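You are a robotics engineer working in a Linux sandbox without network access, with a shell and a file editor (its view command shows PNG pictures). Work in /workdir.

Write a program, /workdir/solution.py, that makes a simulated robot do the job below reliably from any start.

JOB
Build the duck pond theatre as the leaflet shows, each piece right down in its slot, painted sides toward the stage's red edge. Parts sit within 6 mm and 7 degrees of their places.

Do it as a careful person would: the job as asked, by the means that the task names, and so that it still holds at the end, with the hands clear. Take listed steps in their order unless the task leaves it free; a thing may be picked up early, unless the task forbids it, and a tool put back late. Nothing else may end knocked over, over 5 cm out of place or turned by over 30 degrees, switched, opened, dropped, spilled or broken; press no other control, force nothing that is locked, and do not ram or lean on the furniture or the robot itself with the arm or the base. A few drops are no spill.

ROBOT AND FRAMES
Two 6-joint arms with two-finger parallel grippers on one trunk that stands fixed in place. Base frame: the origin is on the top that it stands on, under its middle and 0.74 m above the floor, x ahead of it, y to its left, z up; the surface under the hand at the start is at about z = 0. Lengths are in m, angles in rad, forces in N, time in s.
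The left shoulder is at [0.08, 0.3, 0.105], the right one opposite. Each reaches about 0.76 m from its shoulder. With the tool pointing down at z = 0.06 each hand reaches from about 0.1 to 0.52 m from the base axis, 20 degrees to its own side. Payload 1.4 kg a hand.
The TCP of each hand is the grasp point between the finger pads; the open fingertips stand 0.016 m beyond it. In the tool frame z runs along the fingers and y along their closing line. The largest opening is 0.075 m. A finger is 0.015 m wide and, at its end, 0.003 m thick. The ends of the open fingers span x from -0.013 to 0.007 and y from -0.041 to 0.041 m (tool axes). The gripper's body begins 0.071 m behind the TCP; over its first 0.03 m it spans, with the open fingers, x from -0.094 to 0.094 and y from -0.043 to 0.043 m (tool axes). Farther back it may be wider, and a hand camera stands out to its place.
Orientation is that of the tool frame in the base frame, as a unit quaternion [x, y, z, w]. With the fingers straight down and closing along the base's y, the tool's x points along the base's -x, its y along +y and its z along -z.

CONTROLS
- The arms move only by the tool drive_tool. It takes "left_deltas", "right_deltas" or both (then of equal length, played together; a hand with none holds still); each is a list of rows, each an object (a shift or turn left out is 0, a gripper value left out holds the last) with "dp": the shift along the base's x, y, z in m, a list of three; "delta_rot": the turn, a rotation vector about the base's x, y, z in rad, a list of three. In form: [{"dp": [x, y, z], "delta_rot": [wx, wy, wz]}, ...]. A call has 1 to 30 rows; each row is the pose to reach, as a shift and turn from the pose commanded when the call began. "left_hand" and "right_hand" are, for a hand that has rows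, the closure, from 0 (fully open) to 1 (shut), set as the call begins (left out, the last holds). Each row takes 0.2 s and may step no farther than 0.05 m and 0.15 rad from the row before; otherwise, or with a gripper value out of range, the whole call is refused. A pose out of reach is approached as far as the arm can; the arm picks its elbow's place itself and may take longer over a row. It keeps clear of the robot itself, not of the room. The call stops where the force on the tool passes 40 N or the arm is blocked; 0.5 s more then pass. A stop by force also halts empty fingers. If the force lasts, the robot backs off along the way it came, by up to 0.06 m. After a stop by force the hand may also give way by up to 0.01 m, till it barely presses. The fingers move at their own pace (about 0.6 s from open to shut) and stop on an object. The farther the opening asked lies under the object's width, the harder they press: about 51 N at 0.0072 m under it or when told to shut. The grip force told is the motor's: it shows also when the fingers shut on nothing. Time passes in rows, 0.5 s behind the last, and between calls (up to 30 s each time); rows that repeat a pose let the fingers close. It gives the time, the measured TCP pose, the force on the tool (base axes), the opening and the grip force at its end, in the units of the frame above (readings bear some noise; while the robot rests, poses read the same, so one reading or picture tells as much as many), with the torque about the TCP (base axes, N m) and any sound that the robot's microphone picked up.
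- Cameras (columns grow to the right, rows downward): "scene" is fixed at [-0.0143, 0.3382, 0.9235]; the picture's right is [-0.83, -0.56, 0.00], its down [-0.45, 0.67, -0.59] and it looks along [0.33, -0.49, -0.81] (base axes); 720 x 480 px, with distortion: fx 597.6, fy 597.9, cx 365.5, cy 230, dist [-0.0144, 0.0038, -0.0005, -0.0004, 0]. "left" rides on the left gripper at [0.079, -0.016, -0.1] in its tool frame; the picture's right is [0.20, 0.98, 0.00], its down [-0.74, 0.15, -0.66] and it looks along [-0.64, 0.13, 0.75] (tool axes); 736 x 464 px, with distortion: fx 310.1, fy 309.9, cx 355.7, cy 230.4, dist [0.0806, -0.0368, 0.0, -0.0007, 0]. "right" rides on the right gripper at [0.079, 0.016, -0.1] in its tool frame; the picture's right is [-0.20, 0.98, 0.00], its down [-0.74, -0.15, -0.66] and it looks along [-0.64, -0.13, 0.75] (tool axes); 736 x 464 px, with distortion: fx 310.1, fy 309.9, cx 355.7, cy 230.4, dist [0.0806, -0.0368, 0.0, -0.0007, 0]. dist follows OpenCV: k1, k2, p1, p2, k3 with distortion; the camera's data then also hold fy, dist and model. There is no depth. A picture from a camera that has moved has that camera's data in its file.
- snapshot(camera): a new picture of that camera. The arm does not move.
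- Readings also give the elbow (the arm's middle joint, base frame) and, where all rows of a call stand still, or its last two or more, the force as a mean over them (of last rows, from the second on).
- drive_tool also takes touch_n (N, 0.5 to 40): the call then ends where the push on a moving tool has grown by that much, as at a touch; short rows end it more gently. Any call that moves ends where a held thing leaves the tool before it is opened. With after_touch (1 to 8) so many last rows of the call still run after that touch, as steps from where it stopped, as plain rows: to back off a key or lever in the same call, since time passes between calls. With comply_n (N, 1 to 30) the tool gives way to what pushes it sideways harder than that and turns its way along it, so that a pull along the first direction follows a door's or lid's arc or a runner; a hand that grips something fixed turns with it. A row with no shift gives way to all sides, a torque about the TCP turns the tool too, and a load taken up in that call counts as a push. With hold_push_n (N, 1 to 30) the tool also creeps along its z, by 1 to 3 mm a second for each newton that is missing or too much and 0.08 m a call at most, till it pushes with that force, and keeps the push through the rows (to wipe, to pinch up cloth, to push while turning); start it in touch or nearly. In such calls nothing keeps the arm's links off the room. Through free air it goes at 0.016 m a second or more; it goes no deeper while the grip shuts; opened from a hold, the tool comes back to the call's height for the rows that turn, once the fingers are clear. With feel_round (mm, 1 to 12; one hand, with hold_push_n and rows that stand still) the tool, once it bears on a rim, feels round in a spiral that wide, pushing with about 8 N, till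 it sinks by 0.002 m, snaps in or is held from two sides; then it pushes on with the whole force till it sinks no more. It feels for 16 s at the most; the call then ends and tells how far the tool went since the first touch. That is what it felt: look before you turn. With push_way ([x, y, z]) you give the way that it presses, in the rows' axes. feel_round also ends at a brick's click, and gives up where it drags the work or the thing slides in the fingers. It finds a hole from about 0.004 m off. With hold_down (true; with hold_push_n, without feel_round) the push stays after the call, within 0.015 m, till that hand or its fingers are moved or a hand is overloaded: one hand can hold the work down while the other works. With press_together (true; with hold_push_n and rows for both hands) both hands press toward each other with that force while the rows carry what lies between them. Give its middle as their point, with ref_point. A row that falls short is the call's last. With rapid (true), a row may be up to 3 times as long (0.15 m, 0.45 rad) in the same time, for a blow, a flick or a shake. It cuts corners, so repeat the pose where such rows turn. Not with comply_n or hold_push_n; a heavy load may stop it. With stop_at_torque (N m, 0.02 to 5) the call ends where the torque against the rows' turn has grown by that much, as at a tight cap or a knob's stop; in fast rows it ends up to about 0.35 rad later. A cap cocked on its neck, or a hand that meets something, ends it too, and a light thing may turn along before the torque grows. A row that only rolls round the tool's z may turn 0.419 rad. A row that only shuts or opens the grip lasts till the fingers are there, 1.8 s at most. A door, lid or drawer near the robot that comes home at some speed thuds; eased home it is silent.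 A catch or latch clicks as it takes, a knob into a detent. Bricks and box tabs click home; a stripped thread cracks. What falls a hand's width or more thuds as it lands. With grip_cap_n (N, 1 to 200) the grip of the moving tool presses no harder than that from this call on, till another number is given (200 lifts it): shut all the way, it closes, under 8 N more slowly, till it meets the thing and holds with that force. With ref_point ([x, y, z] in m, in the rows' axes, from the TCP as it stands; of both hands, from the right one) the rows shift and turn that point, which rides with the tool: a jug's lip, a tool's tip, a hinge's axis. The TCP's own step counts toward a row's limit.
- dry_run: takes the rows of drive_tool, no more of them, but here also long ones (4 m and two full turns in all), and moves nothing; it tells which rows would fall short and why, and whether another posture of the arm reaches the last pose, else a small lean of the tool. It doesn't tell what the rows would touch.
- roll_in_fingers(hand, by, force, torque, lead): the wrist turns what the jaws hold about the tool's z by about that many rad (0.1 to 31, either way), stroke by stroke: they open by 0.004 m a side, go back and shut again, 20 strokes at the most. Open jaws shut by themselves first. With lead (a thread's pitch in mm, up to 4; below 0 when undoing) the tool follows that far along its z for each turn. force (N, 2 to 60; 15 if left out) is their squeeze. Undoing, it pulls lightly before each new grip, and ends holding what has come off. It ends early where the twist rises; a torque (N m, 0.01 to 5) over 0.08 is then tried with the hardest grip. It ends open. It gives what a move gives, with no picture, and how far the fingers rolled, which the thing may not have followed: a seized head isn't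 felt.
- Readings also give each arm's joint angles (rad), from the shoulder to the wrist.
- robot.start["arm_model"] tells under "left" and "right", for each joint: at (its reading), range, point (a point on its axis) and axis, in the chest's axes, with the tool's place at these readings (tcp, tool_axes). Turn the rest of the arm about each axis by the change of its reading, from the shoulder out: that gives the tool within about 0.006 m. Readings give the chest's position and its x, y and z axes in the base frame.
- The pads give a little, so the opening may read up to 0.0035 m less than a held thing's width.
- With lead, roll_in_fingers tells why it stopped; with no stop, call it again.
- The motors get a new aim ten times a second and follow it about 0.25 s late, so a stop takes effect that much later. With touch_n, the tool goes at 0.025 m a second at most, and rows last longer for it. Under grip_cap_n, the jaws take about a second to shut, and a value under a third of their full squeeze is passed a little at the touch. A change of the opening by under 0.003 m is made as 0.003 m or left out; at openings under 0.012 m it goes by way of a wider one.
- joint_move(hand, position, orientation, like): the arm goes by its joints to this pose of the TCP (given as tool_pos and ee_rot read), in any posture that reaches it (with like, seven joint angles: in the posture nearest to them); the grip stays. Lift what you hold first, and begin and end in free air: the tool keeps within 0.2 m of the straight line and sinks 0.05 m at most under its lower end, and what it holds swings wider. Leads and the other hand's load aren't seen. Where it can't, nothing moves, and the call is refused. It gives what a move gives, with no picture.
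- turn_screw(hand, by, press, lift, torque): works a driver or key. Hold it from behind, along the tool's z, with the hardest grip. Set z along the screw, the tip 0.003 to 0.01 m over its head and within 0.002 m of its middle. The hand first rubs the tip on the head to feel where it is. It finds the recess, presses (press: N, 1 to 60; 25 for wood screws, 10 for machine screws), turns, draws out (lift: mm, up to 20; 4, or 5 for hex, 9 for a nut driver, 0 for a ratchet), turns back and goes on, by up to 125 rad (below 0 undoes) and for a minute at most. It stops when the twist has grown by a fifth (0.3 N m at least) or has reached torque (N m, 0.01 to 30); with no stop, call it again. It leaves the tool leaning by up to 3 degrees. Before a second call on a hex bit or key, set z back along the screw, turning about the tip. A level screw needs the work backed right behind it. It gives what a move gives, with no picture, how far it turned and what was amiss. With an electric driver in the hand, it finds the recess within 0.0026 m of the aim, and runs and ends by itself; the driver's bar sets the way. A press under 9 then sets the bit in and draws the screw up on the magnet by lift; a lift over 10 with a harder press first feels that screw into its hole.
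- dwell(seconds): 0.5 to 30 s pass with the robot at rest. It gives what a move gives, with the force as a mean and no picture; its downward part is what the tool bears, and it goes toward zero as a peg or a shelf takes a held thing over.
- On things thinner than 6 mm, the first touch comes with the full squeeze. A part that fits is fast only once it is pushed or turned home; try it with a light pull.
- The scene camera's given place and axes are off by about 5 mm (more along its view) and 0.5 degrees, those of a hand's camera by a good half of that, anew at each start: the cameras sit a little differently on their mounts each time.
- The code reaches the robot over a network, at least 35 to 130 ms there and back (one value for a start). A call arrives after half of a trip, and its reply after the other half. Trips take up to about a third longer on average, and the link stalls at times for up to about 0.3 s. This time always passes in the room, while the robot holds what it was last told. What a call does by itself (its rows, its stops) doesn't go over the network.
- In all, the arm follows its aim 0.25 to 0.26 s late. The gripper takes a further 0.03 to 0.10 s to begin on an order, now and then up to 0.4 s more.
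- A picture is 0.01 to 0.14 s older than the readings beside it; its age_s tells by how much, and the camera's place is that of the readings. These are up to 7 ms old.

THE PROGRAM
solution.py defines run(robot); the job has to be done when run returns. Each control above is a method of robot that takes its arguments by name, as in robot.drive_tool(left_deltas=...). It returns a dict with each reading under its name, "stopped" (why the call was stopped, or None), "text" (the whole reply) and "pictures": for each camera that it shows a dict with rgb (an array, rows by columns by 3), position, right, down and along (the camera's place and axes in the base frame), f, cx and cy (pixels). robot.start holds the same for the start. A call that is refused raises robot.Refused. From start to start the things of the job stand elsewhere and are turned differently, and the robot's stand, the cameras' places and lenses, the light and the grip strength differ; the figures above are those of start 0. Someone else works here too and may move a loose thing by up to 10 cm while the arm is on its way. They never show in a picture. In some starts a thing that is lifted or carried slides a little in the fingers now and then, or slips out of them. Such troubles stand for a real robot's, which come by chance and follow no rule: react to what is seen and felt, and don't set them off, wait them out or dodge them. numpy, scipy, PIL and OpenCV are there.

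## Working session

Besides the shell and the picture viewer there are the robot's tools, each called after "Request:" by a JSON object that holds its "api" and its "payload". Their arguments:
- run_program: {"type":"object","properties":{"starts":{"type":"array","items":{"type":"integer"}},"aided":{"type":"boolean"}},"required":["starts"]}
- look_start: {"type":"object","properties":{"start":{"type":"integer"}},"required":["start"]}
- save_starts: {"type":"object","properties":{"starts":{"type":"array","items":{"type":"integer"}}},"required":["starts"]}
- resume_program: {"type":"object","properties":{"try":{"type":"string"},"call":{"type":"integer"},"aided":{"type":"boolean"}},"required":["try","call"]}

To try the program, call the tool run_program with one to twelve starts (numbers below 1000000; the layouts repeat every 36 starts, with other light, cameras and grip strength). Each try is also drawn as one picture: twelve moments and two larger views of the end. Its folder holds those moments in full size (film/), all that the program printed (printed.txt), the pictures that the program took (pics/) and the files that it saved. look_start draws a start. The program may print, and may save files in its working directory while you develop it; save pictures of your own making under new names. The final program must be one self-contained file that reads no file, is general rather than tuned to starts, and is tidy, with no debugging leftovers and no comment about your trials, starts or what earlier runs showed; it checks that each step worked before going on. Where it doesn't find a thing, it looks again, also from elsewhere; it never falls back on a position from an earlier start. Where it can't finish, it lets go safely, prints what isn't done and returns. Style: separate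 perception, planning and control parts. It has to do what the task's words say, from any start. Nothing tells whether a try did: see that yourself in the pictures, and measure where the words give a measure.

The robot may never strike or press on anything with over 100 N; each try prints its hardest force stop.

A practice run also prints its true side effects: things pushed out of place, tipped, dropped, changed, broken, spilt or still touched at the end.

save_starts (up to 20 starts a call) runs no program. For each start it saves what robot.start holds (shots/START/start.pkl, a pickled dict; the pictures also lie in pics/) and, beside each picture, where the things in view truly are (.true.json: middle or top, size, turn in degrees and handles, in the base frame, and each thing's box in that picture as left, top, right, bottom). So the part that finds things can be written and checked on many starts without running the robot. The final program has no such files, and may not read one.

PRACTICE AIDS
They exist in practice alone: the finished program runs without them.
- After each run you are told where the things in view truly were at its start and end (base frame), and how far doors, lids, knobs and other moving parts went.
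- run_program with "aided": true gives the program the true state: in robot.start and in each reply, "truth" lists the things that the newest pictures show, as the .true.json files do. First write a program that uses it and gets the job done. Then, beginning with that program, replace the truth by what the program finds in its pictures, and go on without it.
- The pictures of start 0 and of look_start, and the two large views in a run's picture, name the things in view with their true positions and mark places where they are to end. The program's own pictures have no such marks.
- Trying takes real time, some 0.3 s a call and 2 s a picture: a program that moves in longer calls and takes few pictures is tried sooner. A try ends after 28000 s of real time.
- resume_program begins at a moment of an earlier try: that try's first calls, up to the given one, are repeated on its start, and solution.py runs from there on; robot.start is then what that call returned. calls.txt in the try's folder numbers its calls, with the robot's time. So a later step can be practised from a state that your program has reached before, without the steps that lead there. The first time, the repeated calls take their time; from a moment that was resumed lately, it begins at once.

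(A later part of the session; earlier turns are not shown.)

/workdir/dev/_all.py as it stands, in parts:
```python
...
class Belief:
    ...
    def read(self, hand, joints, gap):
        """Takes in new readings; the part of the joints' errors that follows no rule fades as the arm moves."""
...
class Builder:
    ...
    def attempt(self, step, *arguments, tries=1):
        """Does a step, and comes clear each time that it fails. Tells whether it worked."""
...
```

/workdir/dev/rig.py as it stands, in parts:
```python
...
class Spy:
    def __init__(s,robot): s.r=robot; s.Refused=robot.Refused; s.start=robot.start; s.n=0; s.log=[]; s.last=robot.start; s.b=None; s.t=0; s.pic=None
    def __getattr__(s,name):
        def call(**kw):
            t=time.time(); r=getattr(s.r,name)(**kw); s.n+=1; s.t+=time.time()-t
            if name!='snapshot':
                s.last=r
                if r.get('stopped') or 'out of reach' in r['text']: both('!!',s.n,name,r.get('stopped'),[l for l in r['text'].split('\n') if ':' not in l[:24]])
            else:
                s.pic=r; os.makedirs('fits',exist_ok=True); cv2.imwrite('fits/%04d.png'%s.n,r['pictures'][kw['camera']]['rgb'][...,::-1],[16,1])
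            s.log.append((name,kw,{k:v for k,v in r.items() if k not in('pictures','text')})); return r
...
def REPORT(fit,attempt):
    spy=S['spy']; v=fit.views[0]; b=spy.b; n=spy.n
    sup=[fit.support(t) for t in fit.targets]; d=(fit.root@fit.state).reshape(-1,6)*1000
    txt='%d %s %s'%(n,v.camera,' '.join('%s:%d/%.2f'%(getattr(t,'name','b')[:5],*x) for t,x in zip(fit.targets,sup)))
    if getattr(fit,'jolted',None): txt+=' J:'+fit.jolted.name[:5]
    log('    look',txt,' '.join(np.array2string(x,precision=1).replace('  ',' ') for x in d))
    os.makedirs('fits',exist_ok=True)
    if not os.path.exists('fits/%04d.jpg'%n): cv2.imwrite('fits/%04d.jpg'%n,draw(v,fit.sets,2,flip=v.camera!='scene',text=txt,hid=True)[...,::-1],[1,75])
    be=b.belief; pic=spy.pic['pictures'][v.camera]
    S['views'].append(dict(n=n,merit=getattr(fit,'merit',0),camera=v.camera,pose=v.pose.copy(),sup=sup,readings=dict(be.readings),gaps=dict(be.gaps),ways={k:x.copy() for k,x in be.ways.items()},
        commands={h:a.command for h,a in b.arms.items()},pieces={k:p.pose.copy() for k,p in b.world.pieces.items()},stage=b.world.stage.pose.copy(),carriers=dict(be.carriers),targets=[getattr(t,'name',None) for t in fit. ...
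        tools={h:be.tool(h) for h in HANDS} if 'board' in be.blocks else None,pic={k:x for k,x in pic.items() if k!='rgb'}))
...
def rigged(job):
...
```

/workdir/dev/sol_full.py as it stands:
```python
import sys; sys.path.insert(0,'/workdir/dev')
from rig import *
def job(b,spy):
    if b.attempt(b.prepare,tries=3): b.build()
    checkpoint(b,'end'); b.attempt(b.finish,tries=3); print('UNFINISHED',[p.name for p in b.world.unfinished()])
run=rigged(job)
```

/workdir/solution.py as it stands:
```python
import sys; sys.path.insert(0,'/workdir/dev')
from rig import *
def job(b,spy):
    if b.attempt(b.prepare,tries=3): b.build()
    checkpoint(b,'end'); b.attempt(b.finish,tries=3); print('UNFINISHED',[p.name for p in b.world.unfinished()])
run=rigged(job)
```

```bash
cd /workdir; wc -l src/*.py; cat src/p9_job.py
```

```text
    21 src/p0_head.py
   264 src/p1_geometry.py
   177 src/p2_kit.py
   130 src/p3_robot.py
   281 src/p4_edges.py
   175 src/p4b_finder.py
   153 src/p5_belief.py
   345 src/p6_eyes.py
   472 src/p7_plan.py
   164 src/p8_control.py
   519 src/p9_job.py
  2701 total
# ======================================================================================
# The job
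# ======================================================================================


class Builder:
    PARKED = np.array([-0.75, -0.35, 1.45, 1.1, 1.57, 0.0])
    MOST_STEPS = 14
    ROUGHLY = np.diag([1, 1, 0.5, 0.05, 0.05, 0.05])
    FEELERS = np.array([(0, 0), (0, 0), (1, 0), (-1, 0), (0, 1.3), (0, -1.3)]) * MM

    def __init__(self, robot):
        self.robot, self.world = robot, World()
        self.belief, self.eyes = self.world.belief, Eyes(robot, self.world)
        self.arms = {hand: Arm(robot, hand, self.belief) for hand in HANDS}
        self.rng = np.random.default_rng(1)

    # Moving about

    def space(self, hand, **options):
        held = self.world.held_by(hand)
        return Space(self.world, hand, self.arms[hand].gap, held, held and self.belief[held.name], **options)

    def go(self, hand, q):
        if q is None or np.isnan(q).any():
            raise Trouble("the %s arm does not reach" % hand)
        arm, space = self.arms[hand], self.space(hand)
        path = Router(space, self.belief.joints(hand), q, self.rng).route()
        if path is None:
            raise Trouble("no free path for the %s arm" % hand)
        arm.travel(space, path)
        if arm.adrift and space.clearance(q[None])[0] > 0.02:
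            arm.anchor()

    def park(self, hand):
        if np.abs(self.belief.joints(hand) - self.PARKED).max() > 0.15:
            self.go(hand, self.PARKED)

    def withdraw(self, hand, space):
        """Draws open fingers off what is between them."""
        arm, space.LEAST_MARGIN = self.arms[hand], 0.01
        out = space.way_out(arm.tool)[0]
        arm.glide(shifted(arm.tool, -0.035 * arm.tool[:3, 2] if out is None else out))

    # Looking

    def look(self, camera, *pieces):
        """Looks again where the stage is not as it should be, for the arm may still have been swinging.
        A hand sees what it holds edge on, so the other one is asked when that seems to have slid."""
        board, stage = self.world.board, self.world.stage
        for _ in range(3):
            view = self.eyes.view(camera)
            sight = self.eyes.examine(view, *pieces)
            if view.jolted and self.world.holder(view.jolted) == camera:
                self.belief.loosen(view.jolted.name, self.world.jolt(view.jolted))
                self.look(other(camera), *pieces)
            if sight.get(stage, sight.get(board, True)):
                return sight
            SAY("fixture missed", sight.get(board), sight.get(stage))
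            self.belief.note(self.robot.dwell(seconds=0.5))
        if stage in sight:
            stage.lost = True
            raise Trouble("the stage is not where it was")
        return sight

    def watch(self, hand, points, facing, pieces=(), space=None, **options):
        """Moves a hand to where it sees the points, and looks."""
        self.go(hand, choose_view(self.world, space or self.space(hand), hand, points, facing, self.rng, **options))
        return self.look(hand, *pieces)

    def survey(self, hand, pieces, distance=0.24):
        """Looks at the theatre from one side to see how these pieces stand in it. Tells of each whether it was there."""
        self.park(other(hand))
        points = np.vstack([piece.outline(40 // len(pieces) + 3) for piece in pieces])
        self.watch(hand, points, (-0.9, -CHAINS[hand].side, 1), distance=distance, room=0.03)
        view, sight = self.eyes.last_view, {}
        for piece in pieces:
            self.belief.renew(piece.name, World.IN_SLOT if piece.part.hangs else World.TIPPED)
        for piece in pieces:
            sight[piece] = self.eyes.examine(view, piece, *self.world.bearers(piece), *self.world.riders(piece)).get(piece)
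        SAY("survey", *["%s:%s/%.0f" % (p.name[:8], sight[p], 1000 * turn_vector(self.belief[p.name])[1]) for p in pieces])
        return sight

    def verify(self, piece):
        """Surveys a built-in piece closely from both sides; it is lost if it should show and does not."""
        sights = [self.survey(hand, [piece], 0.18)[piece] for hand in HANDS]
        piece.lost = False in sights and True not in sights

    def review(self, hand, pieces):
        for piece, seen in self.survey(hand, pieces).items():
            if seen is False:
                self.verify(piece)

    def locate(self, thing, views=()):
        """Finds a thing wherever it is: from above, then where it seems to be or last was, then all over the table,
        till it is plain in two pictures of the hands' cameras and the last one has changed nothing."""
        patch = np.array(list(itertools.product((-0.07, 0, 0.07), (-0.1, 0, 0.1), [0.01])))
        spots = itertools.cycle([thing.middle * (1, 1, 0), *itertools.product((0.14, -0.04, -0.2), (-0.25, 0, 0.25), [0])])
        views, size = collections.deque(views, 7), np.linalg.norm(thing.shape.high - thing.shape.low)
        if thing.lost and not views:
            for hand in HANDS:
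                self.park(hand)
            views.append(self.eyes.view("scene"))
            self.eyes.examine(views[0])
        for side in np.resize((0.7, -0.7, 0), 14):
            before, plain = thing.outline(40), self.eyes.find(views, thing) if views else []
            SAY("locate", thing.name, len(views), len(plain), thing.middle * 1000, turn_vector(thing.pose) * 57.3)
            if sum(view.camera in HANDS for view in plain) >= 2 and np.abs(thing.outline(40) - before).max() < 0.004:
                return
            points = patch + next(spots) if thing.lost else thing.outline(40)
            hands = [hand for hand in HANDS if not self.world.held_by(hand)]
            hand = min(hands, key=lambda hand: abs(self.belief.stand(hand)[1, 3] + CHAINS[hand].foot[1] - points[:, 1].mean() - 0.2 * side))
            self.park(other(hand))
            self.watch(hand, points, (-0.7, side, 1), distance=0.26 if thing.lost else np.clip(size, 0.17, 0.26), room=0.03)
            views.append(self.eyes.last_view)
        thing.lost = True
        raise Trouble("the %s is not to be found" % thing.name)

    def find_kit(self):
        """Finds the board and parks the arms. Where the fixed camera does not show it well, the hands look from above."""
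        found = self.eyes.find_board("scene")
        for hand, arm in self.arms.items():
            arm.anchor()
            self.eyes.calibrate_mount(hand)
            arm.glide(shifted(arm.tool, 0.03 * UP), 0.02)
            self.park(hand)
        for hand in HANDS:
            if not found:
                self.go(hand, choose_view(self.world, self.space(hand), hand, self.world.stage.outline(20), UP, self.rng, 0.36, 0.039))
                found = self.eyes.find_board(hand)
                self.park(hand)
        if not found:
            raise Trouble("the kit is not in sight")

    def prepare(self):
        """Finds the board and the leaflet, learns the errors of the arms and cameras, and finds what lies loose."""
        self.find_kit()
        staged, views = self.look("scene").get(self.world.stage), [self.eyes.last_view]
        self.eyes.find(views, self.world.leaflet)
        if not staged:
            self.locate(self.world.stage)
        for hand, arm in self.arms.items():
            side = -CHAINS[hand].side
            for (x, y), (u, v), distance in (((0.03, 0.12), (-0.3, 0.2), 0.33), ((0, 0), (0, 1), 0.25), ((0.03, 0.2), (-0.8, -0.3), 0.25)):
                spots = np.array(list(itertools.product((-0.08, 0, 0.08), (-0.1, 0, 0.1), [0.03]))) + (x, side * y, 0)
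                self.watch(hand, spots, (u, side * v, 1), distance=distance, room=0.039)
                views.append(self.eyes.last_view)
                if arm.gap > 0.05:
                    arm.grip(0.014, 5)
                    self.eyes.calibrate_mount(hand)
            self.park(hand)
        self.eyes.find(views, self.world.leaflet)
        SAY("leaflet", self.world.leaflet.lost, self.world.leaflet.pose[:3, 3] * 1000)
        for piece in filter(self.world.is_loose, self.world.pieces.values()):
            self.locate(piece, views)

    def feel(self, piece):
        """Makes sure by the gap between the fingers that the piece is still there."""
        hand = self.world.holder(piece)
        if self.arms[hand].gap < 0.0015:
            self.world.suppose(piece, pose(piece.middle * (1, 1, 0), piece.rests[0]), 0.05)
            piece.lost = True
            raise Trouble("the %s has slipped out of the %s hand" % (piece.name, hand))

    def watch_held(self, piece, facing, heading):
        """Looks at a held piece with the other hand's camera, and at its seat if it is heading there by these joint angles."""
        hand = other(self.world.holder(piece))
        space, points = self.space(hand), self.world.landmarks(piece) if heading else piece.outline(40)
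        for q in heading:
            space.beside(q)
        distance = max(0.15, 0.75 * np.ptp(points, axis=0).max())
        return self.watch(hand, points, piece.pose[:3, :3] @ facing, (piece, *self.world.bearers(piece)), space, distance=distance).get(piece)

    def check_grip(self, piece, heading=()):
        """Finds how the piece sits in its hand now."""
        for slide, facing in ((0.006, (-1, 0, 0.5)), (0.012, (-1, 0, 1.2)), (0.015, (1, 0, 1))):
            self.feel(piece)
            self.belief.let_slip(piece.name, spread(slide, 0, slide, 0, 10 * slide, 0))
            if self.watch_held(piece, facing, heading) or slide > 0.01 and self.eyes.find_swung(self.eyes.last_view, piece):
                self.look(self.world.holder(piece), piece, *self.world.bearers(piece))
                return
        raise Trouble("the %s is not to be seen in the hand" % piece.name)

    def look_both(self, piece):
        """Tells whether the piece is where it is thought to be, or None if neither camera can tell.
        The camera of a hand that holds it has the worse view."""
        near = (piece, *self.world.bearers(piece))
        sights = [self.look(hand, *near).get(piece) for hand in sorted(HANDS, key=lambda hand: hand == self.world.holder(piece))]
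        return next((seen for seen in sights if seen is not None), None)

    # Taking

    def reach(self, piece, grasp):
        """Brings the open fingers round the piece."""
        hand, arm = grasp.hand, self.arms[grasp.hand]
        if abs(arm.gap - grasp.open_gap) > 0.0025:
            arm.grip(grasp.open_gap)
        space, planned = self.space(hand), piece.pose
        space.LEAST_MARGIN = 0.02
        out = space.way_out(planned @ grasp.tool)[0]
        if out is None:
            raise Trouble("no way for the fingers to the %s" % piece.name)
        self.go(hand, space.solve(shifted(planned @ grasp.tool, out)))
        missing = self.look(hand, piece).get(piece) is False
        if missing or np.linalg.norm(piece.pose[:3, 3] - planned[:3, 3]) > 0.012:
            piece.lost = missing and not self.world.holder(piece)
            raise Trouble("the %s is not where it was" % piece.name)
        weights = np.diag([0.5, 1, 0.5, 0.03, 0.03, 0.03]) @ np.kron(np.eye(2), arm.tool[:3, :3].T)
        arm.settle(shifted(grasp.aim(piece.pose, planned), out), weights, 0.002, 2)
        arm.glide(grasp.aim(piece.pose, planned))
        self.look(hand, piece)
        arm.settle(grasp.aim(piece.pose, planned), weights, 0.0012, 3)

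    def close_on(self, piece, grasp):
        """Fingers that are to take a lying piece by its edges first go down till they touch what it lies on."""
        arm = self.arms[grasp.hand]
        self.reach(piece, grasp)
        if not grasp.by_faces:
            space = self.space(grasp.hand, without=[piece])
            touching = space.clearance(space.line(arm.tool, -0.015 * UP, MM)) < 0
            arm.glide(shifted(arm.tool, -(touching.argmax() + 4) * MM * UP), 0.002)
        arm.grip(0, 6 if grasp.by_faces else 9, 200 if grasp.by_faces else 20)
        SAY("shut", difference(arm.tool, piece.pose @ grasp.tool), arm.gap, grasp.width)
        if abs(arm.gap + 0.001 - grasp.width) > (0.003 if grasp.by_faces else 0.008) or arm.gap < 0.0015:
            raise Trouble("the fingers have missed the %s" % piece.name)

    def steady(self, piece):
        """Stands a piece that leans in its slot upright, between fingers that all but close."""
        grasp = choose_steadying(self.world, piece)
        if grasp is None:
            raise Trouble("no way to stand the %s upright" % piece.name)
        arm = self.arms[grasp.hand]
        self.park(other(grasp.hand))
        self.reach(piece, grasp)
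        arm.grip(grasp.width + 0.002, 6)
        arm.grip(grasp.open_gap - 0.01)
        self.belief.reset(piece.name, World.TIPPED, piece.part.seat, "stage")
        self.withdraw(grasp.hand, self.space(grasp.hand))

    def drag(self, piece, grasp, shift):
        """Draws a lying piece along by its edges, and lets go."""
        arm = self.arms[grasp.hand]
        self.park(other(grasp.hand))
        self.close_on(piece, grasp)
        arm.glide(shifted(arm.tool, 0.002 * UP), 0.002)
        arm.glide(shifted(arm.tool, shift), 0.005)
        arm.grip(grasp.open_gap, 6)
        self.world.suppose(piece, shifted(piece.pose, shift), 0.005)
        arm.glide(shifted(arm.tool, 0.03 * UP))

    def take(self, piece, grasp):
        arm = self.arms[grasp.hand]
        self.park(other(grasp.hand))
        self.close_on(piece, grasp)
        self.belief.loosen(piece.name, World.IN_SLOT)
        self.belief.hand_over(piece.name, grasp.hand)
        lifted = shifted(arm.tool, (piece.part.gate + 0.008) * UP)
        arm.glide(lifted, 0.003)
        if arm.tool[2, 3] < lifted[2, 3] - 0.003:
            arm.glide(shifted(lifted, 0.002 * UP), 0.003)
        self.belief.loosen("board", spread(0.0002, 0.0002, 0, 0, 0, 0.0005))
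        if grasp.by_faces:
            self.belief.lay_flat(piece.name)
        else:
            self.belief.let_slip(piece.name, spread(0, 0.002, 0, 0.1, 0.03, 0.08))
        self.belief.let_slip(piece.name, spread(0.002, 0, 0.002, 0, 0.02, 0))
        self.feel(piece)
        self.look(grasp.hand, piece)
        SAY("grip", difference(self.belief[piece.name], inverse(grasp.tool)))

    def pass_on(self, piece, grasp):
        giver = self.arms[other(grasp.hand)]
        self.park(grasp.hand)
        self.go(giver.hand, grasp.offer)
        self.check_grip(piece)
        self.close_on(piece, grasp)
        self.feel(piece)
        self.belief.hand_over(piece.name, grasp.hand)
        giver.grip(giver.gap + Grasp.OPENING + 0.001)
        self.belief.lay_flat(piece.name)
        self.withdraw(giver.hand, self.space(giver.hand))
        self.park(giver.hand)

    # Setting in

    def tool_for(self, piece, height, offset=0.0, seat=None):
        seat = self.world.goal(piece) if seat is None else seat
        return seat @ piece.part.way_in(height, offset) @ inverse(self.belief[piece.name])

    def bring(self, piece):
        """Carries the piece to the roomiest height from which it can sink straight to its seat.
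        Tells some joint angles on the way down."""
        hand, part = self.world.holder(piece), piece.part
        space, yielding = self.space(hand, alone=True), self.space(hand, alone=True).near_seat(piece)
        space.LEAST_MARGIN = yielding.LEAST_MARGIN = 0.02
        q = space.solve(np.array([self.tool_for(piece, part.gate + rise, part.offset) for rise in np.arange(0.006, 0.06, 0.004)]))
        room = np.where(np.minimum.accumulate(yielding.clearance(q)) > -0.002, np.minimum(space.clearance(q), 0.022), -1)
        self.park(other(hand))
        self.go(hand, q[np.argmax(room - 1e-4 * np.arange(len(q)))])
        return [angles for angles in (q[0], space.solve(self.tool_for(piece, 0))) if np.isfinite(angles).all()]

    def look_in_hand(self, piece, slip):
        """Looks with both cameras at a held piece that may have slid this far, and at what is to bear it."""
        self.feel(piece)
        self.belief.let_slip(piece.name, spread(np.array([1, 0.12, 1, 3, 10, 3]) * slip))
        for bearer in self.world.bearers(piece):
            self.belief.loosen(bearer.name, World.TIPPED / 4 if piece.part.hangs else 400 * slip * World.IN_SLOT)
        return self.look_both(piece)

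    def line_up(self, piece, feeler):
        """Sets the piece's tip on the arc that leads through its gate. Tells how far the shoulder has to turn."""
        arm, part = self.arms[self.world.holder(piece)], piece.part
        tip = pose((0, 0, -part.gate))
        for trims in range(9):
            point = self.belief[piece.name] @ tip
            rate = arm.rates(point)[:, 1]
            way = rate / -rate[2]
            entry = shifted(self.world.goal(piece) @ part.way_in(part.gate - 0.001, part.offset) @ tip, (*feeler, 0))
            aim = nudged(entry, -0.006 * way)
            miss = difference(arm.tool @ point, aim)
            weights = np.diag([1, 0.8, 0.25 if miss[2] < 0 else 0.1, max(0.02, 0.3 * part.span),
                               0.028 if part.lean[0] else 0.015, max(0.015, part.span)])
            weights[:, 2] += weights @ (way * (1, 1, 0, 1, 1, 1))
            if np.linalg.norm(weights @ miss) < 0.0006 + 0.00005 * trims or trims == 8:
                SAY("lined", miss, trims, way * MM ** 0)
                return max(miss[2] + 0.011, 0.005) / -rate[2]
            arm.trim(aim, weights, point)
            self.look(arm.hand, piece, *self.world.bearers(piece))

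    def pass_gate(self, piece, heading):
        """Lines the piece up over its gate and lets it plunge through. Where it catches, lifts it and aims anew,
        also with a look from the side."""
        arm, gate, offset = self.arms[self.world.holder(piece)], piece.part.gate, piece.part.offset
        for attempt, feeler in enumerate(self.FEELERS):
            arm.settle(self.tool_for(piece, gate + 0.006, offset), self.ROUGHLY, 0.004, 1)
            if attempt == 1:
                self.belief.let_slip(piece.name, spread(0.001, 0.0002, 0.001, 0.005, 0.01, 0.003))
                self.look(other(arm.hand), piece, *self.world.bearers(piece))
                self.watch_held(piece, (-1, CHAINS[arm.hand].side, 0.7), heading)
            if not self.look_in_hand(piece, 0.001):
                raise Trouble("the %s has moved in the fingers" % piece.name)
            arm.plunge(self.line_up(piece, feeler))
            SAY("plunged", self.world.offsets(piece).ravel(), attempt)
            if self.world.height(piece) > gate - 0.0035:
                arm.glide(self.tool_for(piece, gate - 0.007, offset), 0.003)
                SAY("pushed", self.world.offsets(piece).ravel())
            self.belief.loosen("stage", World.BRUSHED)
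            if self.world.height(piece) < gate - 0.0035:
                return
        raise Trouble("the %s does not go in" % piece.name)

    def hook_on(self, piece):
        """Brings the piece's front up to its bearer, so that the hook passes behind that on the way down."""
        arm, ready = self.arms[self.world.holder(piece)], False
        for press in np.array([0.3, 0.3, 0.8, 0.5, 1.2, 0.5, 1.5, 0.5]) * MM:
            arm.glide(self.tool_for(piece, 0.0105 if ready else 0.018, press), 0.002)
            self.look_in_hand(piece, 0.0005)
            SAY("hook", ready, self.world.standoff(piece) * 1000, self.world.height(piece) * 1000, turn_vector(self.world.bearers(piece)[0].pose)[1])
            if self.world.standoff(piece) < -0.006:
                break
            if self.world.height(piece) < 0.0135:
                return
            ready = self.world.standoff(piece) > -0.0011
        raise Trouble("the %s does not hook on" % piece.name)

    def sink_in_notch(self, piece):
        """Lets a hooked piece plunge into its notch. It is never lifted far, for its hook would draw the bearer out."""
        arm, lean = self.arms[self.world.holder(piece)], piece.part.lean[0]
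        for attempt, feeler in enumerate(np.array([0, 0, 1, -1, 1.8, -1.8]) * MM):
            seat = pose(self.world.leaning(piece, lean)[:3, 3], self.world.goal(piece)[:3, :3])
            if attempt or np.linalg.norm((self.tool_for(piece, 0.0105, 0, seat) - arm.tool)[:3, 3]) > 0.004:
                arm.glide(self.tool_for(piece, 0.0105, 0, seat), 0.002)
            self.look_in_hand(piece, 0.0015)
            if self.world.standoff(piece) < -0.0045:
                raise Trouble("the %s's hook is not behind its bearer" % piece.name)
            for _ in range(3):
                point, offsets = self.belief[piece.name], self.world.offsets(piece).mean(0)
                rate = arm.rates(point)[:, 1]
                miss = offsets[1] - (offsets[2] - NOTCH_DEPTH * MM) * rate[1] / rate[2] - feeler
                SAY("notch", offsets * 1000, miss * 1000, turn_vector(piece.pose)[1], turn_vector(self.world.bearers(piece)[0].pose)[1])
                if abs(miss) < 0.0005:
                    break
                arm.trim(shifted(arm.tool @ point, (0, -miss, 0)), np.diag([0.3, 1, 0.4, 0.02, 0.02, 0.01]), point)
                self.look(arm.hand, piece, *self.world.bearers(piece))
            arm.plunge(max(self.world.height(piece) + 0.001, 0.005) / -rate[2])
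            SAY("plunged", self.world.offsets(piece).ravel(), attempt)
            if self.world.height(piece) < 0.0055:
                return

    def set_in(self, piece):
        hand, bearers = self.world.holder(piece), self.world.bearers(piece)
        arm = self.arms[hand]
        heading = self.bring(piece)
        self.check_grip(piece, heading)
        if not can_set_in(self.world, piece):
            return
        self.pass_gate(piece, heading)
        if piece.part.hangs:
            self.hook_on(piece)
            self.sink_in_notch(piece)
            upright = shifted(self.world.leaning(piece, 0.005), self.world.offsets(piece).mean(0) * (0, 1, 0))
            arm.glide(upright @ inverse(self.belief[piece.name]), 0.002)
            self.belief.reset(bearers[0].name, World.TIPPED, bearers[0].part.seat, "stage")
        else:
            arm.glide(self.tool_for(piece, 0), 0.003)
        seen = self.look_in_hand(piece, 0.002)
        SAY("sunk", self.world.offsets(piece).ravel(), seen, turn_vector(piece.pose)[1])
        home = self.world.standoff(piece) > -0.0045 if piece.part.hangs else self.world.is_seated(piece, piece.part.gate - 0.003)
        if seen is False or not home:
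            raise Trouble("the %s is not down in its seat" % piece.name)
        self.belief.hand_over(piece.name, piece.part.carrier)
        arm.grip(thickness(piece) + Grasp.RELEASE)
        self.withdraw(hand, self.space(hand).near_seat(piece))
        self.belief.loosen("stage", World.BRUSHED)
        self.belief.loosen(piece.name, spread(0.001, 0.001, 0.003, 0.02, 0.03, 0.01))
        for bearer in bearers:
            self.belief.loosen(bearer.name, World.IN_SLOT)
        seen = self.look_both(piece)
        SAY("left", self.world.offsets(piece).ravel(), seen, turn_vector(piece.pose)[1])
        self.review(other(hand), self.world.touchy(piece))

    def put_down(self, piece):
        """Lays a piece that cannot be built in on the table."""
        hand = self.world.holder(piece)
        arm, space = self.arms[hand], self.space(hand)
        tool = choose_rest(space, self.rng)
        self.go(hand, None if tool is None else space.solve(tool))
        arm.glide(shifted(tool, -0.022 * UP), 0.003)
        self.belief.hand_over(piece.name, None)
        arm.grip(arm.gap + 0.03, 6)
        self.withdraw(hand, self.space(hand))

    # The whole

    def come_clear(self):
        """After a step has failed: lifts what is held out of its slot and draws empty hands back."""
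        for arm in self.arms.values():
            arm.back_off()
        for hand, arm in sorted(self.arms.items(), key=lambda item: bool(self.world.held_by(item[0]))):
            space = self.space(hand)
            space.LEAST_MARGIN = 0
            if self.world.held_by(hand):
                room = space.clearance(space.line(arm.tool, 0.04 * UP))
                arm.glide(shifted(arm.tool, 0.004 * np.argmax(np.minimum(room, 0.006)) * UP), 0.003)
            elif space.clearance(self.belief.joints(hand)[None])[0] < 0.006:
                arm.grip(arm.gap + 0.006)
                self.withdraw(hand, self.space(hand))

    def attempt(self, step, *arguments, tries=1):
        """Does a step, and comes clear each time that it fails. Tells whether it worked."""
        for _ in range(tries):
            try:
                step(*arguments)
                return True
            except (Trouble, self.robot.Refused) as trouble:
                print("A step failed:", trouble)
                if step != self.come_clear:
                    self.attempt(self.come_clear, tries=2)
        return False

    def advance(self, piece):
        """Does the next thing that the piece needs."""
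        world = self.world
        if world.stage.lost:
            self.locate(world.stage)
        if world.holder(piece):
            self.feel(piece)
            if can_set_in(world, piece):
                return self.set_in(piece)
        elif world.is_built_in(piece):
            self.verify(piece)
        if piece.lost or world.is_loose(piece):
            self.locate(piece)
        if world.is_done(piece):
            return None
        if world.is_built_in(piece) and world.is_seated(piece):
            leaner = world.bearers(piece)[0] if piece.part.hangs else piece
            self.steady(leaner)
            return self.review(self.rng.choice(HANDS), world.touchy(leaner))
        grasp = choose_grasp(world, piece, self.rng)
        if grasp is None:
            raise Trouble("no way to grasp the %s" % piece.name)
        SAY("grasp", piece.name, grasp.hand, grasp.tool[:3, 2], carry(grasp.tool, PINCH) * 1000, grasp.width)
        if world.holder(piece):
            return self.pass_on(piece, grasp)
        shift = None if grasp.by_faces else choose_drag(world, piece, grasp)
        return self.take(piece, grasp) if shift is None else self.drag(piece, grasp, shift)

    def inspect(self):
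        for hand in HANDS:
            self.review(hand, list(filter(self.world.is_built_in, self.world.pieces.values())))

    def build(self):
        """Builds the pieces in, and mends what a last look from both sides finds amiss."""
        steps = collections.Counter()
        while unfinished := self.world.unfinished():
            piece = unfinished[0]
            steps[piece] += 1
            if steps[piece] > self.MOST_STEPS:
                return
            STEP(self, piece)
            self.attempt(self.advance, piece)
            if not self.world.unfinished():
                self.attempt(self.inspect, tries=2)

    def finish(self):
        for piece in filter(self.world.holder, self.world.pieces.values()):
            self.put_down(piece)
        for hand in HANDS:
            self.park(hand)


def run(robot):
    builder = Builder(robot)
    if builder.attempt(builder.prepare, tries=3):
        builder.build()
    builder.attempt(builder.finish, tries=3)
    unfinished = [piece.name for piece in builder.world.unfinished()]
    print("Not done: " + ", ".join(unfinished) if unfinished else "The theatre is built.")
```

```bash
cd /workdir; python3 - <<'E'
s=open('dev/rig.py').read()
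s=s.replace("s.t=0; s.pic=None","s.t=0; s.pics={}")
s=s.replace("s.pic=r; os.makedirs","s.pics[kw['camera']]=(s.n,r['pictures'][kw['camera']]); os.makedirs")
s=s.replace("pic=spy.pic['pictures'][v.camera]","pic=spy.pics[v.camera][1]")
s=s.replace("b=spy.b; n=spy.n\n","b=spy.b; n=spy.pics[v.camera][0]\n")
open('dev/rig.py','w').write(s)
E
grep -n "pics\|spy.pic" dev/rig.py; cat src/p6_eyes.py; cat dev/fake.py
```

```text
6:    def __init__(s,robot): s.r=robot; s.Refused=robot.Refused; s.start=robot.start; s.n=0; s.log=[]; s.last=robot.start; s.b=None; s.t=0; s.pics={}
14:                s.pics[kw['camera']]=(s.n,r['pictures'][kw['camera']]); os.makedirs('fits',exist_ok=True); cv2.imwrite('fits/%04d.png'%s.n,r['pictures'][kw['camera']]['rgb'][...,::-1],[16,1])
26:    spy=S['spy']; v=fit.views[0]; b=spy.b; n=spy.pics[v.camera][0]
33:    be=b.belief; pic=spy.pics[v.camera][1]
# ======================================================================================
# Perception: the world as seen
# ======================================================================================


class Thing(Body):
    """A loose body, known to the belief by its name. Left to itself it rests with one of these leans."""

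    def __init__(self, name, shape, leans, part=None):
        super().__init__(shape, np.eye(4))
        self.name, self.part, self.rests, self.lost = name, part, about(1, leans), False

    @property
    def middle(self):
        return carry(self.pose, (self.shape.low + self.shape.high) / 2)

    def outline(self, count):
        """So many points on its edges, in the board's frame."""
        return carry(self.pose, self.shape.some(count))


class World:
    """The board, the stage, the pieces and the room, in the board's frame."""
    IN_SLOT = spread(0.0002, 0.0005, 0.0002, 0.003, 0.012, 0.008)
    TIPPED = spread(0.0002, 0.0005, 0.0004, 0.003, 0.04, 0.008)
    BRUSHED = spread(0.0006, 0.0006, 0, 0, 0, 0.004)

    def __init__(self):
        self.belief, kit = Belief(), kit_list()
        self.board, self.trunk = Body(board_shape(), np.eye(4)), Body(trunk_shape(), np.eye(4))
        self.rooms = {lost: Body(room_shape(lost), np.eye(4)) for lost in (False, True)}
        self.stage, self.leaflet = Thing("stage", stage_shape(kit), [0]), Thing("leaflet", leaflet_shape(), [LEAFLET_LEAN])
        self.pieces = {part.name: Thing(part.name, part.shape, [np.pi / 2, -np.pi / 2] + [0] * part.stands, part) for part in kit}
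        self.things = [self.stage, self.leaflet, *self.pieces.values()]
        self.belief.reset("stage", 4 * self.BRUSHED, np.eye(4))
        self.belief.reset("leaflet", self.BRUSHED, pose((0.24, 0, 0), self.leaflet.rests[0]))
        self.leaflet.lost = True
        for part in kit:
            self.belief.reset(part.name, self.IN_SLOT + (4 * self.BRUSHED if part.rests_on else 0), part.rack)

    def update(self):
        self.trunk.pose = inverse(self.belief["board"])
        for thing in self.things:
            thing.pose = self.belief.where(thing.name)

    def bodies(self):
        self.update()
        return [self.board] + [thing for thing in self.things if not thing.lost]

    def obstacles(self):
        """A lost thing counts where it was last thought to be."""
        self.update()
        return [self.rooms[self.leaflet.lost], self.trunk, self.board] + self.things

    def is_loose(self, thing):
        """Whether it is neither held nor in a slot."""
        racked = thing.part and not thing.part.stands and (np.abs(difference(thing.pose, thing.part.rack)) < [0.008] * 3 + [0.15] * 3).all()
        return not racked and self.belief.carriers[thing.name] is None

    def vagueness(self, thing, shift):
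        """The covariance of a loose thing whose points are about so far off."""
        size, tilts = np.linalg.norm(thing.shape.high - thing.shape.low), thing.part is not None
        turns = spread(0, 0, 0, *(2 * shift / np.linalg.norm((thing.shape.high - thing.shape.low) * (1 - np.eye(3)), axis=1)))
        axes = block_diag(np.eye(3), thing.pose[:3, :3])
        covariance = spread(shift, shift, 0.4 * shift * tilts, 0, 0, 2 * shift / size) + tilts * axes @ turns @ axes.T
        return swung(covariance, thing.pose[:3, 3] - thing.middle)

    def is_built_in(self, body):
        return body in self.pieces.values() and not body.lost and "stage" in self.belief.lineage(body.name)

    def touchy(self, piece):
        """The piece and those built in that tip at a touch."""
        return [each for each in self.pieces.values()
                if self.is_built_in(each) and (each is piece or each.shape.high[2] > 0.1 or each.part.rests_on)]

    def leaning(self, piece, lean):
        """The piece's seat when it, or what bears it, leans forward by this angle in the stage."""
        foot = pose((piece.part.seat[0, 3], 0, STAGE_TOP * MM))
        return self.belief.where("stage") @ foot @ pose(rotation=about(1, -lean)) @ inverse(foot) @ piece.part.seat

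    def giving_way(self, body, piece, play):
        """The body as it stands once a hand at the piece's seat has brushed it aside in its slot."""
        side = np.sign(piece.part.seat[0, 3] - body.part.seat[0, 3]) if self.is_built_in(body) else 0
        return Body(body.shape, self.leaning(body, side * play)) if side else body

    def holder(self, piece):
        return self.belief.carriers[piece.name] if self.belief.carriers[piece.name] in HANDS else None

    def is_pinched(self, piece):
        """Whether a hand holds it by its faces."""
        return self.holder(piece) and abs(self.belief[piece.name][1, 0]) > 0.7

    def held_by(self, hand):
        return next((piece for piece in self.pieces.values() if self.holder(piece) == hand), None)

    def bearers(self, piece):
        return [self.pieces[name] for name in piece.part.rests_on]

    def riders(self, piece):
        return [rider for rider in self.pieces.values() if self.belief.carriers[rider.name] == piece.name and not rider.lost]

    def goal(self, piece):
        """Where the piece belongs, given how the stage and the pieces that are to bear it stand now."""
        seat = piece.part.seat
        goal, bearers = self.belief.where("stage") @ seat, self.bearers(piece)
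        places = [self.belief.where(bearer.name) @ inverse(bearer.part.seat) for bearer in bearers]
        if len(bearers) == 1:
            return pose((*(places[0] @ seat)[:2, 3], goal[2, 3]), goal[:3, :3])
        if len(bearers) == 2:
            ends = [carry(place, (*bearer.part.seat[:2, 3], seat[2, 3])) for place, bearer in zip(places, bearers)]
            across = ends[0] - ends[1]
            return pose((*np.mean(ends, 0)[:2], goal[2, 3]), about(2, np.arctan2(-across[0], across[1])))
        return goal

    def usual_places(self, thing):
        if thing is self.leaflet:
            return [pose((0.235, y, 0), thing.rests[0]) for y in np.arange(-0.12, 0.121, 0.02)]
        return [thing.pose] + ([thing.part.rack, self.goal(thing)] if thing.part else [])

    def suppose(self, thing, frame, doubt):
        """Takes a thing to be at a pose in the board's frame; a loose one within about this distance."""
        self.belief.reset(thing.name, self.TIPPED, frame)
        if thing.part and self.is_seated(thing):
            self.belief.reset(thing.name, self.TIPPED, inverse(self.belief.frame(thing.part.carrier)) @ frame, thing.part.carrier)
        self.update()
        if self.is_loose(thing):
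            self.belief.renew(thing.name, self.vagueness(thing, doubt))

    def offsets(self, piece):
        """How far the two ends of the piece's tabs are from where they belong."""
        ends = np.array([(0, 1, 0), (0, -1, 0)]) * piece.part.span
        return carry(self.belief.where(piece.name), ends) - carry(self.goal(piece), ends)

    def standoff(self, piece):
        """How far a piece that is to hang on its bearer is behind that, at the tip of its hook."""
        return carry(inverse(self.belief.where(piece.part.rests_on[0])) @ self.belief.where(piece.name), (0, 0, -HOOK_LENGTH * MM))[0]

    def landmarks(self, piece):
        """What a camera should see while the piece goes in: the piece here and in its seat, and the two ends of that."""
        span, drop = piece.part.span, 0.03 * bool(piece.part.rests_on)
        ends = itertools.product([-0.012], np.add.outer((-span, span), (-0.005, 0.005)).ravel(), np.array([2, 4, 6, 8]) * MM - drop)
        return np.vstack([piece.outline(15), carry(self.goal(piece), np.vstack([piece.shape.some(20), *ends]))])

    def height(self, piece):
        return self.offsets(piece)[:, 2].max()

    def is_seated(self, piece, height=0.002):
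        slant = np.linalg.norm(difference(self.belief.where(piece.name), self.goal(piece))[3:])
        return (np.abs(self.offsets(piece)) < (0.003, 0.003, height)).all() and slant < 0.11

    def overhang(self, piece):
        """How far leaning has taken the middle of a seated piece from its place."""
        middle = (piece.shape.low + piece.shape.high) / 2
        return abs(carry(inverse(self.leaning(piece, 0)) @ self.belief.where(piece.name), middle)[0] - middle[0])

    def is_done(self, piece):
        return self.is_built_in(piece) and self.is_seated(piece) and self.overhang(piece) < 0.0048

    def unfinished(self):
        """The pieces that are not yet right: a held one first, then in the leaflet's order."""
        self.update()
        return sorted((piece for piece in self.pieces.values() if not self.is_done(piece)), key=lambda piece: not self.holder(piece))

    def jolt(self, thing):
        """The covariance of the jump that a thing makes when it slides in the fingers or is knocked."""
        if self.holder(thing):
            return self.belief.slip(thing.name, spread(0.005, 0, 0.005, 0, 0.07, 0))
        if self.is_loose(thing):
            return self.vagueness(thing, 0.005)
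        return spread(0.0005, 0.001, 0.004, 0.04, 0.03, 0.01)

    def arm_balls(self, hand, q=None, gap=None):
        """The balls that fill an arm, as it stands or at other joint angles."""
        belief = self.belief
        return carry(belief.stand(hand), CHAINS[hand].balls(belief.joints(hand) if q is None else q, gap or belief.gaps[hand]))

    def read_balls(self, hand, q, gap=None):
        """The same balls in the base frame, where the robot takes them to be from its readings."""
        return CHAINS[hand].balls(q - self.belief.joint_errors(hand, q, np.zeros(6)), gap or self.belief.gaps[hand])


Finding = collections.namedtuple("Finding", "merit pose plain")


class Eyes:
    """Takes pictures and corrects the belief by them."""
    CAMERA_NOISE = spread([0.0001] * 3, [0.0007] * 3)
    PIECE_NOISE = spread([0.00008] * 3, [0.0008] * 3)
    FAIR, LEAD = 0.45, 4

    def __init__(self, robot, world):
        self.robot, self.world, self.belief = robot, world, world.belief
        self.rng, self.last_view = np.random.default_rng(0), None

    def view(self, camera):
        view = View(self.robot.snapshot(camera=camera)["pictures"][camera])
        view.camera, view.jolted, self.last_view = camera, None, view
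        return view

    def place(self, view):
        """Gives the view its camera's pose and marks what the arms hide."""
        view.pose, view.fingers = self.belief.where(view.camera), []
        view.cover[:] = np.inf
        for hand, chain in CHAINS.items():
            solid = np.ones(len(chain.radii), bool)
            if view.camera != "scene":
                solid[:len(chain.hand)] = chain.hand[:, 2] < (-0.05 if hand == view.camera else -0.04)
                view.fingers += finger_bodies(self.belief.tool(hand), self.belief.gaps[hand])
            balls = self.world.arm_balls(hand)
            solid &= np.linalg.norm(balls - view.pose[:3, 3], axis=1) > chain.radii + 0.03
            view.cover_with(balls[solid], chain.radii[solid] + (0.005 if hand == view.camera else 0.008))

    def fit(self, view, targets, jolted=None, size=1):
        """Fits the targets to a view, perhaps allowing that one of them has jumped."""
        self.place(view)
        scene, things = self.world.bodies(), [target for target in targets if target is not self.world.board]
        rates, covariance = self.belief.rates([view.camera] + [thing.name for thing in things]), self.belief.covariance.copy()
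        if jolted:
            block = self.belief.blocks[jolted.name]
            covariance[block, block] += size ** 2 * self.world.jolt(jolted)
        prior = rates @ covariance @ rates.T + block_diag(self.CAMERA_NOISE, *[self.PIECE_NOISE] * len(things))
        fit = Fit([view], targets, scene, [view, *things], prior)
        fit.hunt(self.rng)
        fit.refine()
        fit.evidence, fit.supports = (covariance, rates, prior), {target: fit.support(target) for target in targets}
        fit.leads = {target: fit.lead(target) for target in targets}
        fit.merit = sum((count * share + 6) / (count + 12) for count, share in fit.supports.values())
        if jolted:
            fit.merit -= 0.05 + 4 / (fit.supports[jolted][0] + 12) if self.world.holder(jolted) else 0.2
        fit.jolted = jolted
        REPORT(fit, 0)
        return fit

    def best_fit(self, view, targets):
        """The plain fit, or one in which a target that fits poorly has jumped, if that is better by enough."""
        best = self.fit(view, targets)
        for target in sorted(targets, key=best.leads.get):
            loose = None if target is self.world.board else target
            for size in (1, 2.5):
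                count, share = best.supports[target]
                if count > (60 if target is self.world.stage else 20) and share < (0.85 if loose and self.world.holder(loose) else 0.68):
                    best = max(best, self.fit(view, targets, loose, size), key=lambda fit: fit.merit)
        best.jolted and SAY("jolted", best.jolted.name)
        return best

    def take_in(self, fit):
        self.belief.covariance, fit.views[0].jolted = fit.evidence[0], fit.jolted
        self.belief.absorb(*fit.evidence[1:], fit.root @ fit.state, fit.covariance())
        self.world.update()

    def examine(self, view, *things):
        """Corrects the belief by a picture, unless the camera itself seems out of place.
        Tells of each thing that shows clearly enough whether it was there."""
        board, stage = self.world.board, self.world.stage
        targets, sight = list(dict.fromkeys([board] + [stage] * (not stage.lost) + list(things))), {}
        while targets:
            best = self.best_fit(view, targets)
            seen = [target for target in targets if best.leads[target] > self.LEAD]
            if (board in sight or stage in sight) and not (board in seen or (stage in seen and best.jolted is not stage)):
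                break
            missed = [target for target in targets if best.leads[target] < -self.LEAD * (8 if target is stage else 1)]
            if not missed:
                if seen:
                    self.take_in(best)
                sight.update(dict.fromkeys(seen, True))
                break
            worst = min(missed, key=lambda target: best.supports[target][1])
            sight[worst] = False
            targets.remove(worst)
        self.place(view)
        self.world.update()
        return sight

    def find(self, views, thing):
        """Looks for a thing all over some pictures and at its usual places. Tells those in which it is plain."""
        def trial(frame, doubt):
            world.suppose(thing, frame, doubt)
            rates = self.belief.rates([thing.name])
            fit = Fit(views, [thing], scene + [thing], [thing], rates @ self.belief.covariance @ rates.T + self.PIECE_NOISE)
            fit.hunt(self.rng)
            count, share = fit.refine().support()
            colours = finder.score(thing.pose[None])[0] if finder else 1
            SAY("proposal", thing.name, count, share, colours, thing.middle * 1000, turn_vector(thing.pose) * 57.3)
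            plain = [view for view in views if fit.lead(view=view) > self.LEAD]
            return Finding(count * (share - self.FAIR) * np.clip(colours / 0.08, 0, 1), thing.pose, plain)

        world, last, thing.lost = self.world, thing.pose, True
        scene = [body for body in world.bodies() if not (thing is world.stage and world.is_built_in(body))]
        ground = Ground([world.board, world.stage][:1 + bool(thing.part)])
        finder = None if thing is world.leaflet else Finder(views, thing.shape, scene, ground, self.rng)
        places = world.usual_places(thing) + (finder.proposals(thing.rests, 0.06 * bool(thing.part), 4) if finder else [])
        best = max(itertools.starmap(trial, itertools.product(places, (0.003, 0.007))), key=lambda finding: finding.merit)
        for doubt in (0.002, 0.004) * 3:
            best = max(best, trial(best.pose, doubt), key=lambda finding: finding.merit)
        thing.lost = best.merit < self.LEAD
        world.suppose(thing, last if thing.lost else best.pose, 0.002)
        return [] if thing.lost else best.plain

    def find_swung(self, view, piece):
        """Looks for a held piece at all the angles that it may have swung to between the pads. Tells whether it was there."""
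        def trial(angle):
            self.belief.reset(piece.name, World.IN_SLOT, pose(PINCH, about(1, angle)) @ pose(-PINCH) @ grip, hand)
            self.belief.let_slip(piece.name, spread(0.006, 0.001, 0.006, 0.04, 0.1, 0.04))
            return self.fit(view, [self.world.board, piece]).leads[piece]

        hand, grip = self.world.holder(piece), self.belief[piece.name]
        lead, angle = max((trial(angle), angle) for angle in np.linspace(-3, 3, 41))
        trial(angle if lead > self.LEAD else 0)
        SAY("swung", lead, angle)
        return self.examine(view, piece).get(piece)

    def calibrate_mount(self, hand):
        """Finds where the camera sits on the hand from the outline of the fingers."""
        view, name = self.view(hand), (hand, "mount")
        fingers, chain = finger_bodies(np.eye(4), self.belief.gaps[hand]), CHAINS[hand]
        prior = self.belief.doubt(name) + 4 * self.CAMERA_NOISE
        best = None
        for _ in range(3):
            view.pose = self.belief[name]
            rear = chain.hand[:, 2] < -0.04
            view.cover_with(chain.hand_balls(self.belief.gaps[hand])[rear][:-7], chain.hand[rear, 3][:-7] + 0.01)
            fit = Fit([view], fingers, fingers, [view], prior)
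            fit.hunt(self.rng)
            fit.refine()
            if best is None or fit.support()[1] > best.support()[1]:
                best = fit
            if best.support()[1] > 0.8:
                break
        REPORT(best, 0)
        if best.support()[1] > 0.55:
            self.belief.absorb(np.eye(len(self.belief.state))[self.belief.blocks[name]], prior, best.root @ best.state, best.covariance())
        return best.support()[1] > 0.55

    def find_board(self, camera):
        """Finds the board anywhere on the table: by its colours in the pictures of all cameras, then by its edges
        in the picture of this one."""
        views = {name: self.view(name) for name in ("scene", *HANDS)}
        self.belief.reset("scene", spread([0.006] * 3, [0.009] * 3), views["scene"].told)
        self.belief.reset("board", np.zeros((6, 6)), np.eye(4))
        for view in views.values():
            self.place(view)
        frame = Ground([self.world.board, self.world.stage]).seek(views.values())
        SAY("board", frame[:3, 3] * 1000, turn_vector(frame)[2])
        self.belief.reset("board", spread(0.01, 0.01, 0.002, 0, 0, 0.025), frame)
        return self.examine(views[camera]).get(self.world.board, False)
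"""kinematic stand-in used only to shake out code errors"""
import rig; from rig import *
class Fake:
    class Refused(Exception): pass
    def __init__(s,n):
        s.start=start(n); s.r=dict(s.start); s.c={h:pose(s.r[h+'_tool_pos'],Rotation.from_quat(s.r[h+'_ee_rot']).as_matrix()) for h in HANDS}; s.w=None; s.rows=0
    def _follow(s,h,tool):
        if not hasattr(s,'q'): s.q={k:CHAINS[k].solve(s.c[k]) for k in HANDS}; s.rng=np.random.default_rng(0)
        c=CHAINS[h].solve(tool)-Arm.BIAS; f=Arm.LEAD+Arm.LEAD_PER_LOAD*np.abs(CHAINS[h].load(c)); d=c-s.q[h]
        s.q[h]=np.where(np.abs(d)>f*1.05,c-np.sign(d)*f*(1+s.rng.normal(0,0.1,6)),s.q[h])
    def _r(s):
        for h in HANDS:
            s._follow(h,s.c[h]); t=CHAINS[h].tool(s.q[h])
            s.r[h+'_tool_pos']=t[:3,3]; s.r[h+'_ee_rot']=Rotation.from_matrix(t[:3,:3]).as_quat(); s.r[h+'_joint angles']=np.insert(s.q[h],2,0)
        return dict(s.r)
    def joint_move(s,hand,position,orientation,like): s.c[hand]=pose(position,Rotation.from_quat(orientation).as_matrix()); return s._r()
    def drive_tool(s,**kw):
        for h in HANDS:
            if h+'_deltas' in kw:
                R=np.array([[0]*6]+[r['dp']+r['delta_rot'] for r in kw[h+'_deltas']]); s.rows+=len(R)-1
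                for a,b in zip(R,R[1:]): assert np.linalg.norm((a-b)[:3])<.05 and np.linalg.norm(turn_vector(turn(a[3:])@turn(b[3:]).T))<.15,(a,b)
                for r in R[1:]: s._follow(h,nudged(s.c[h],r))
                s.c[h]=nudged(s.c[h],R[-1])
            if h+'_hand' in kw: s.r[h+'_finger_gap']=.075*(1-kw[h+'_hand']) or S.get('width',.004)-.0008
        return s._r()
    def snapshot(s,camera): return s.start
    def dwell(s,seconds): return s._r()
if __name__=='__main__':
    lib.Eyes.examine=lambda s,c,*a: s.world.update() or dict.fromkeys([s.world.board,s.world.stage,*a],True); lib.Eyes.calibrate_mount=lambda s,h: True; lib.Eyes.find=lambda s,v,t: setattr(t,'lost',False) or list(v)
    os.chdir('/tmp'); sys.path.insert(0,'/workdir'); import solution; f=Fake(int(sys.argv[1])); solution.run(f); print('rows',f.rows)
```

```bash
cd /workdir; cat > dev/sol_short.py <<'E'
import sys; sys.path.insert(0,'/workdir/dev')
from rig import *
def job(b,spy):
    print(b.attempt(b.prepare,tries=1))
run=rigged(job)
E
cp dev/sol_short.py solution.py; cat dev/lib.py | head -30
```

```text
import os; os.environ["OPENBLAS_NUM_THREADS"]=os.environ["OMP_NUM_THREADS"]="1"
import glob,pickle,json,os,sys,time
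_src="".join(open(f).read()+"\n\n" for f in sorted(glob.glob("/workdir/src/p*.py")))
if open('/workdir/dev/_all.py').read()!=_src: open('/workdir/dev/_all.py','w').write(_src)
exec(compile(_src,'/workdir/dev/_all.py','exec'))
np.set_printoptions(precision=4,suppress=True,linewidth=180)
def save(n,im): cv2.imwrite('/workdir/pics/'+n+'.png',np.ascontiguousarray(np.clip(im,0,255).astype(np.uint8)[...,::-1]))
def start(n): return pickle.load(open(f'/workdir/shots/{n}/start.pkl','rb'))
def truth(n): return json.load(open(f'/workdir/shots/{n}/pics/000_scene.true.json'))['things']
def stage_xy(n):
    t=[x for x in truth(n) if x['name']=='sky flat'][0]['centre']
    return np.array([t[0]-0.182,t[1]-0.267])
def draw(view,sets,sc=1,flip=True,text='',hid=True):
    im=view.image.copy()
    if hid: m=view.cover<9; im[m]=im[m]*0.75+[0,0,40]
    im=cv2.resize(im,None,fx=sc,fy=sc,interpolation=cv2.INTER_CUBIC); im=np.clip(im,0,255).astype(np.uint8)
    for e in sets:
        if e.view is not view: continue
        px=view.project(e.points()); m=e.misses if e.misses is not None else np.zeros(len(e))
        for p,k in zip(px,m):
            cv2.circle(im,tuple(np.round(((p+.5)*sc-.5)*16).astype(int)),14,(0,0,255) if k<1 else (255,0,0),-1,cv2.LINE_AA,4)
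    if flip: im=np.ascontiguousarray(im[::-1,::-1])
    cv2.putText(im,text,(5,18),0,0.55,(255,0,255),2)
    return im
def grid(ims,cols):
    ims=[cv2.resize(i,ims[0].shape[1::-1]) for i in ims]
    while len(ims)%cols: ims.append(ims[0]*0)
    return np.vstack([np.hstack(ims[i:i+cols]) for i in range(0,len(ims),cols)])
def ortho(view,o,u,v,w,h,scene=None):
    j,i=np.meshgrid(np.arange(w),np.arange(h))
```

Request:
{"api": "run_program", "payload": {"starts": [226]}}

```text
start 226: the program ran to its end; ended at 139 s after 41 calls; force stops 0; side effects: none; picture: runs/026_start226/film.png
truly, at the start (base frame, m): sky flat middle [0.509, 0.157, 0.088], turned -90.0 degrees; hill flat middle [0.509, -0.377, 0.056], turned -90.0 degrees; apple tree middle [0.439, 0.212, 0.073], turned -90.0 degrees; cherry tree middle [0.439, 0.102, 0.073], turned -90.0 degrees; long wave strip middle [0.439, -0.377, 0.032], turned -90.0 degrees; mother duck middle [0.369, 0.211, 0.046], turned -90.0 degrees; duckling middle [0.369, 0.096, 0.034], turned -90.0 degrees; duckling middle [0.369, -0.314, 0.034], turned -90.0 degrees; short wave strip middle [0.304, 0.157, 0.026], turned -90.0 degrees; reed clump middle [0.369, -0.385, 0.046], turned -90.0 degrees; reed clump middle [0.369, -0.45, 0.046], turned -90.0 degrees; card sun middle [0.246, 0.157, 0.059], turned -90.0 degrees; curtain pillar middle [0.304, -0.332, 0.087], turned -90.0 degrees; curtain pillar middle [0.304, -0.422, 0.087], turned -90.0 degrees; star arch middle [0.554, -0.284, 0.01], turned 90.0 degrees; theatre board middle [0.374, -0.11, 0.03], turned -90.0 degrees
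truly, at the end (base frame, m): sky flat middle [0.509, 0.157, 0.088], turned -90.0 degrees; hill flat middle [0.509, -0.377, 0.056], turned -90.0 degrees; apple tree middle [0.439, 0.212, 0.073], turned -90.0 degrees; cherry tree middle [0.439, 0.102, 0.073], turned -90.0 degrees; long wave strip middle [0.439, -0.377, 0.032], turned -90.0 degrees; mother duck middle [0.369, 0.211, 0.046], turned -90.0 degrees; duckling middle [0.369, 0.096, 0.034], turned -90.0 degrees; duckling middle [0.369, -0.314, 0.034], turned -90.0 degrees; reed clump middle [0.369, -0.385, 0.046], turned -90.0 degrees; reed clump middle [0.369, -0.45, 0.046], turned -90.0 degrees; card sun middle [0.246, 0.157, 0.059], turned -90.0 degrees; curtain pillar middle [0.304, -0.332, 0.087], turned -90.0 degrees; curtain pillar middle [0.304, -0.422, 0.087], turned -90.0 degrees; star arch middle [0.554, -0.284, 0.01], turned 90.0 degrees; theatre leaflet middle [0.669, -0.11, 0.133], turned -90.0 degrees; theatre board middle [0.374, -0.11, 0.03], turned -90.0 degrees
True
calls 41 real 199 in calls 134 cpu 66 MB 407
```

```bash
cd /workdir; cp dev/sol_full.py solution.py
```

```text
(no output)
```

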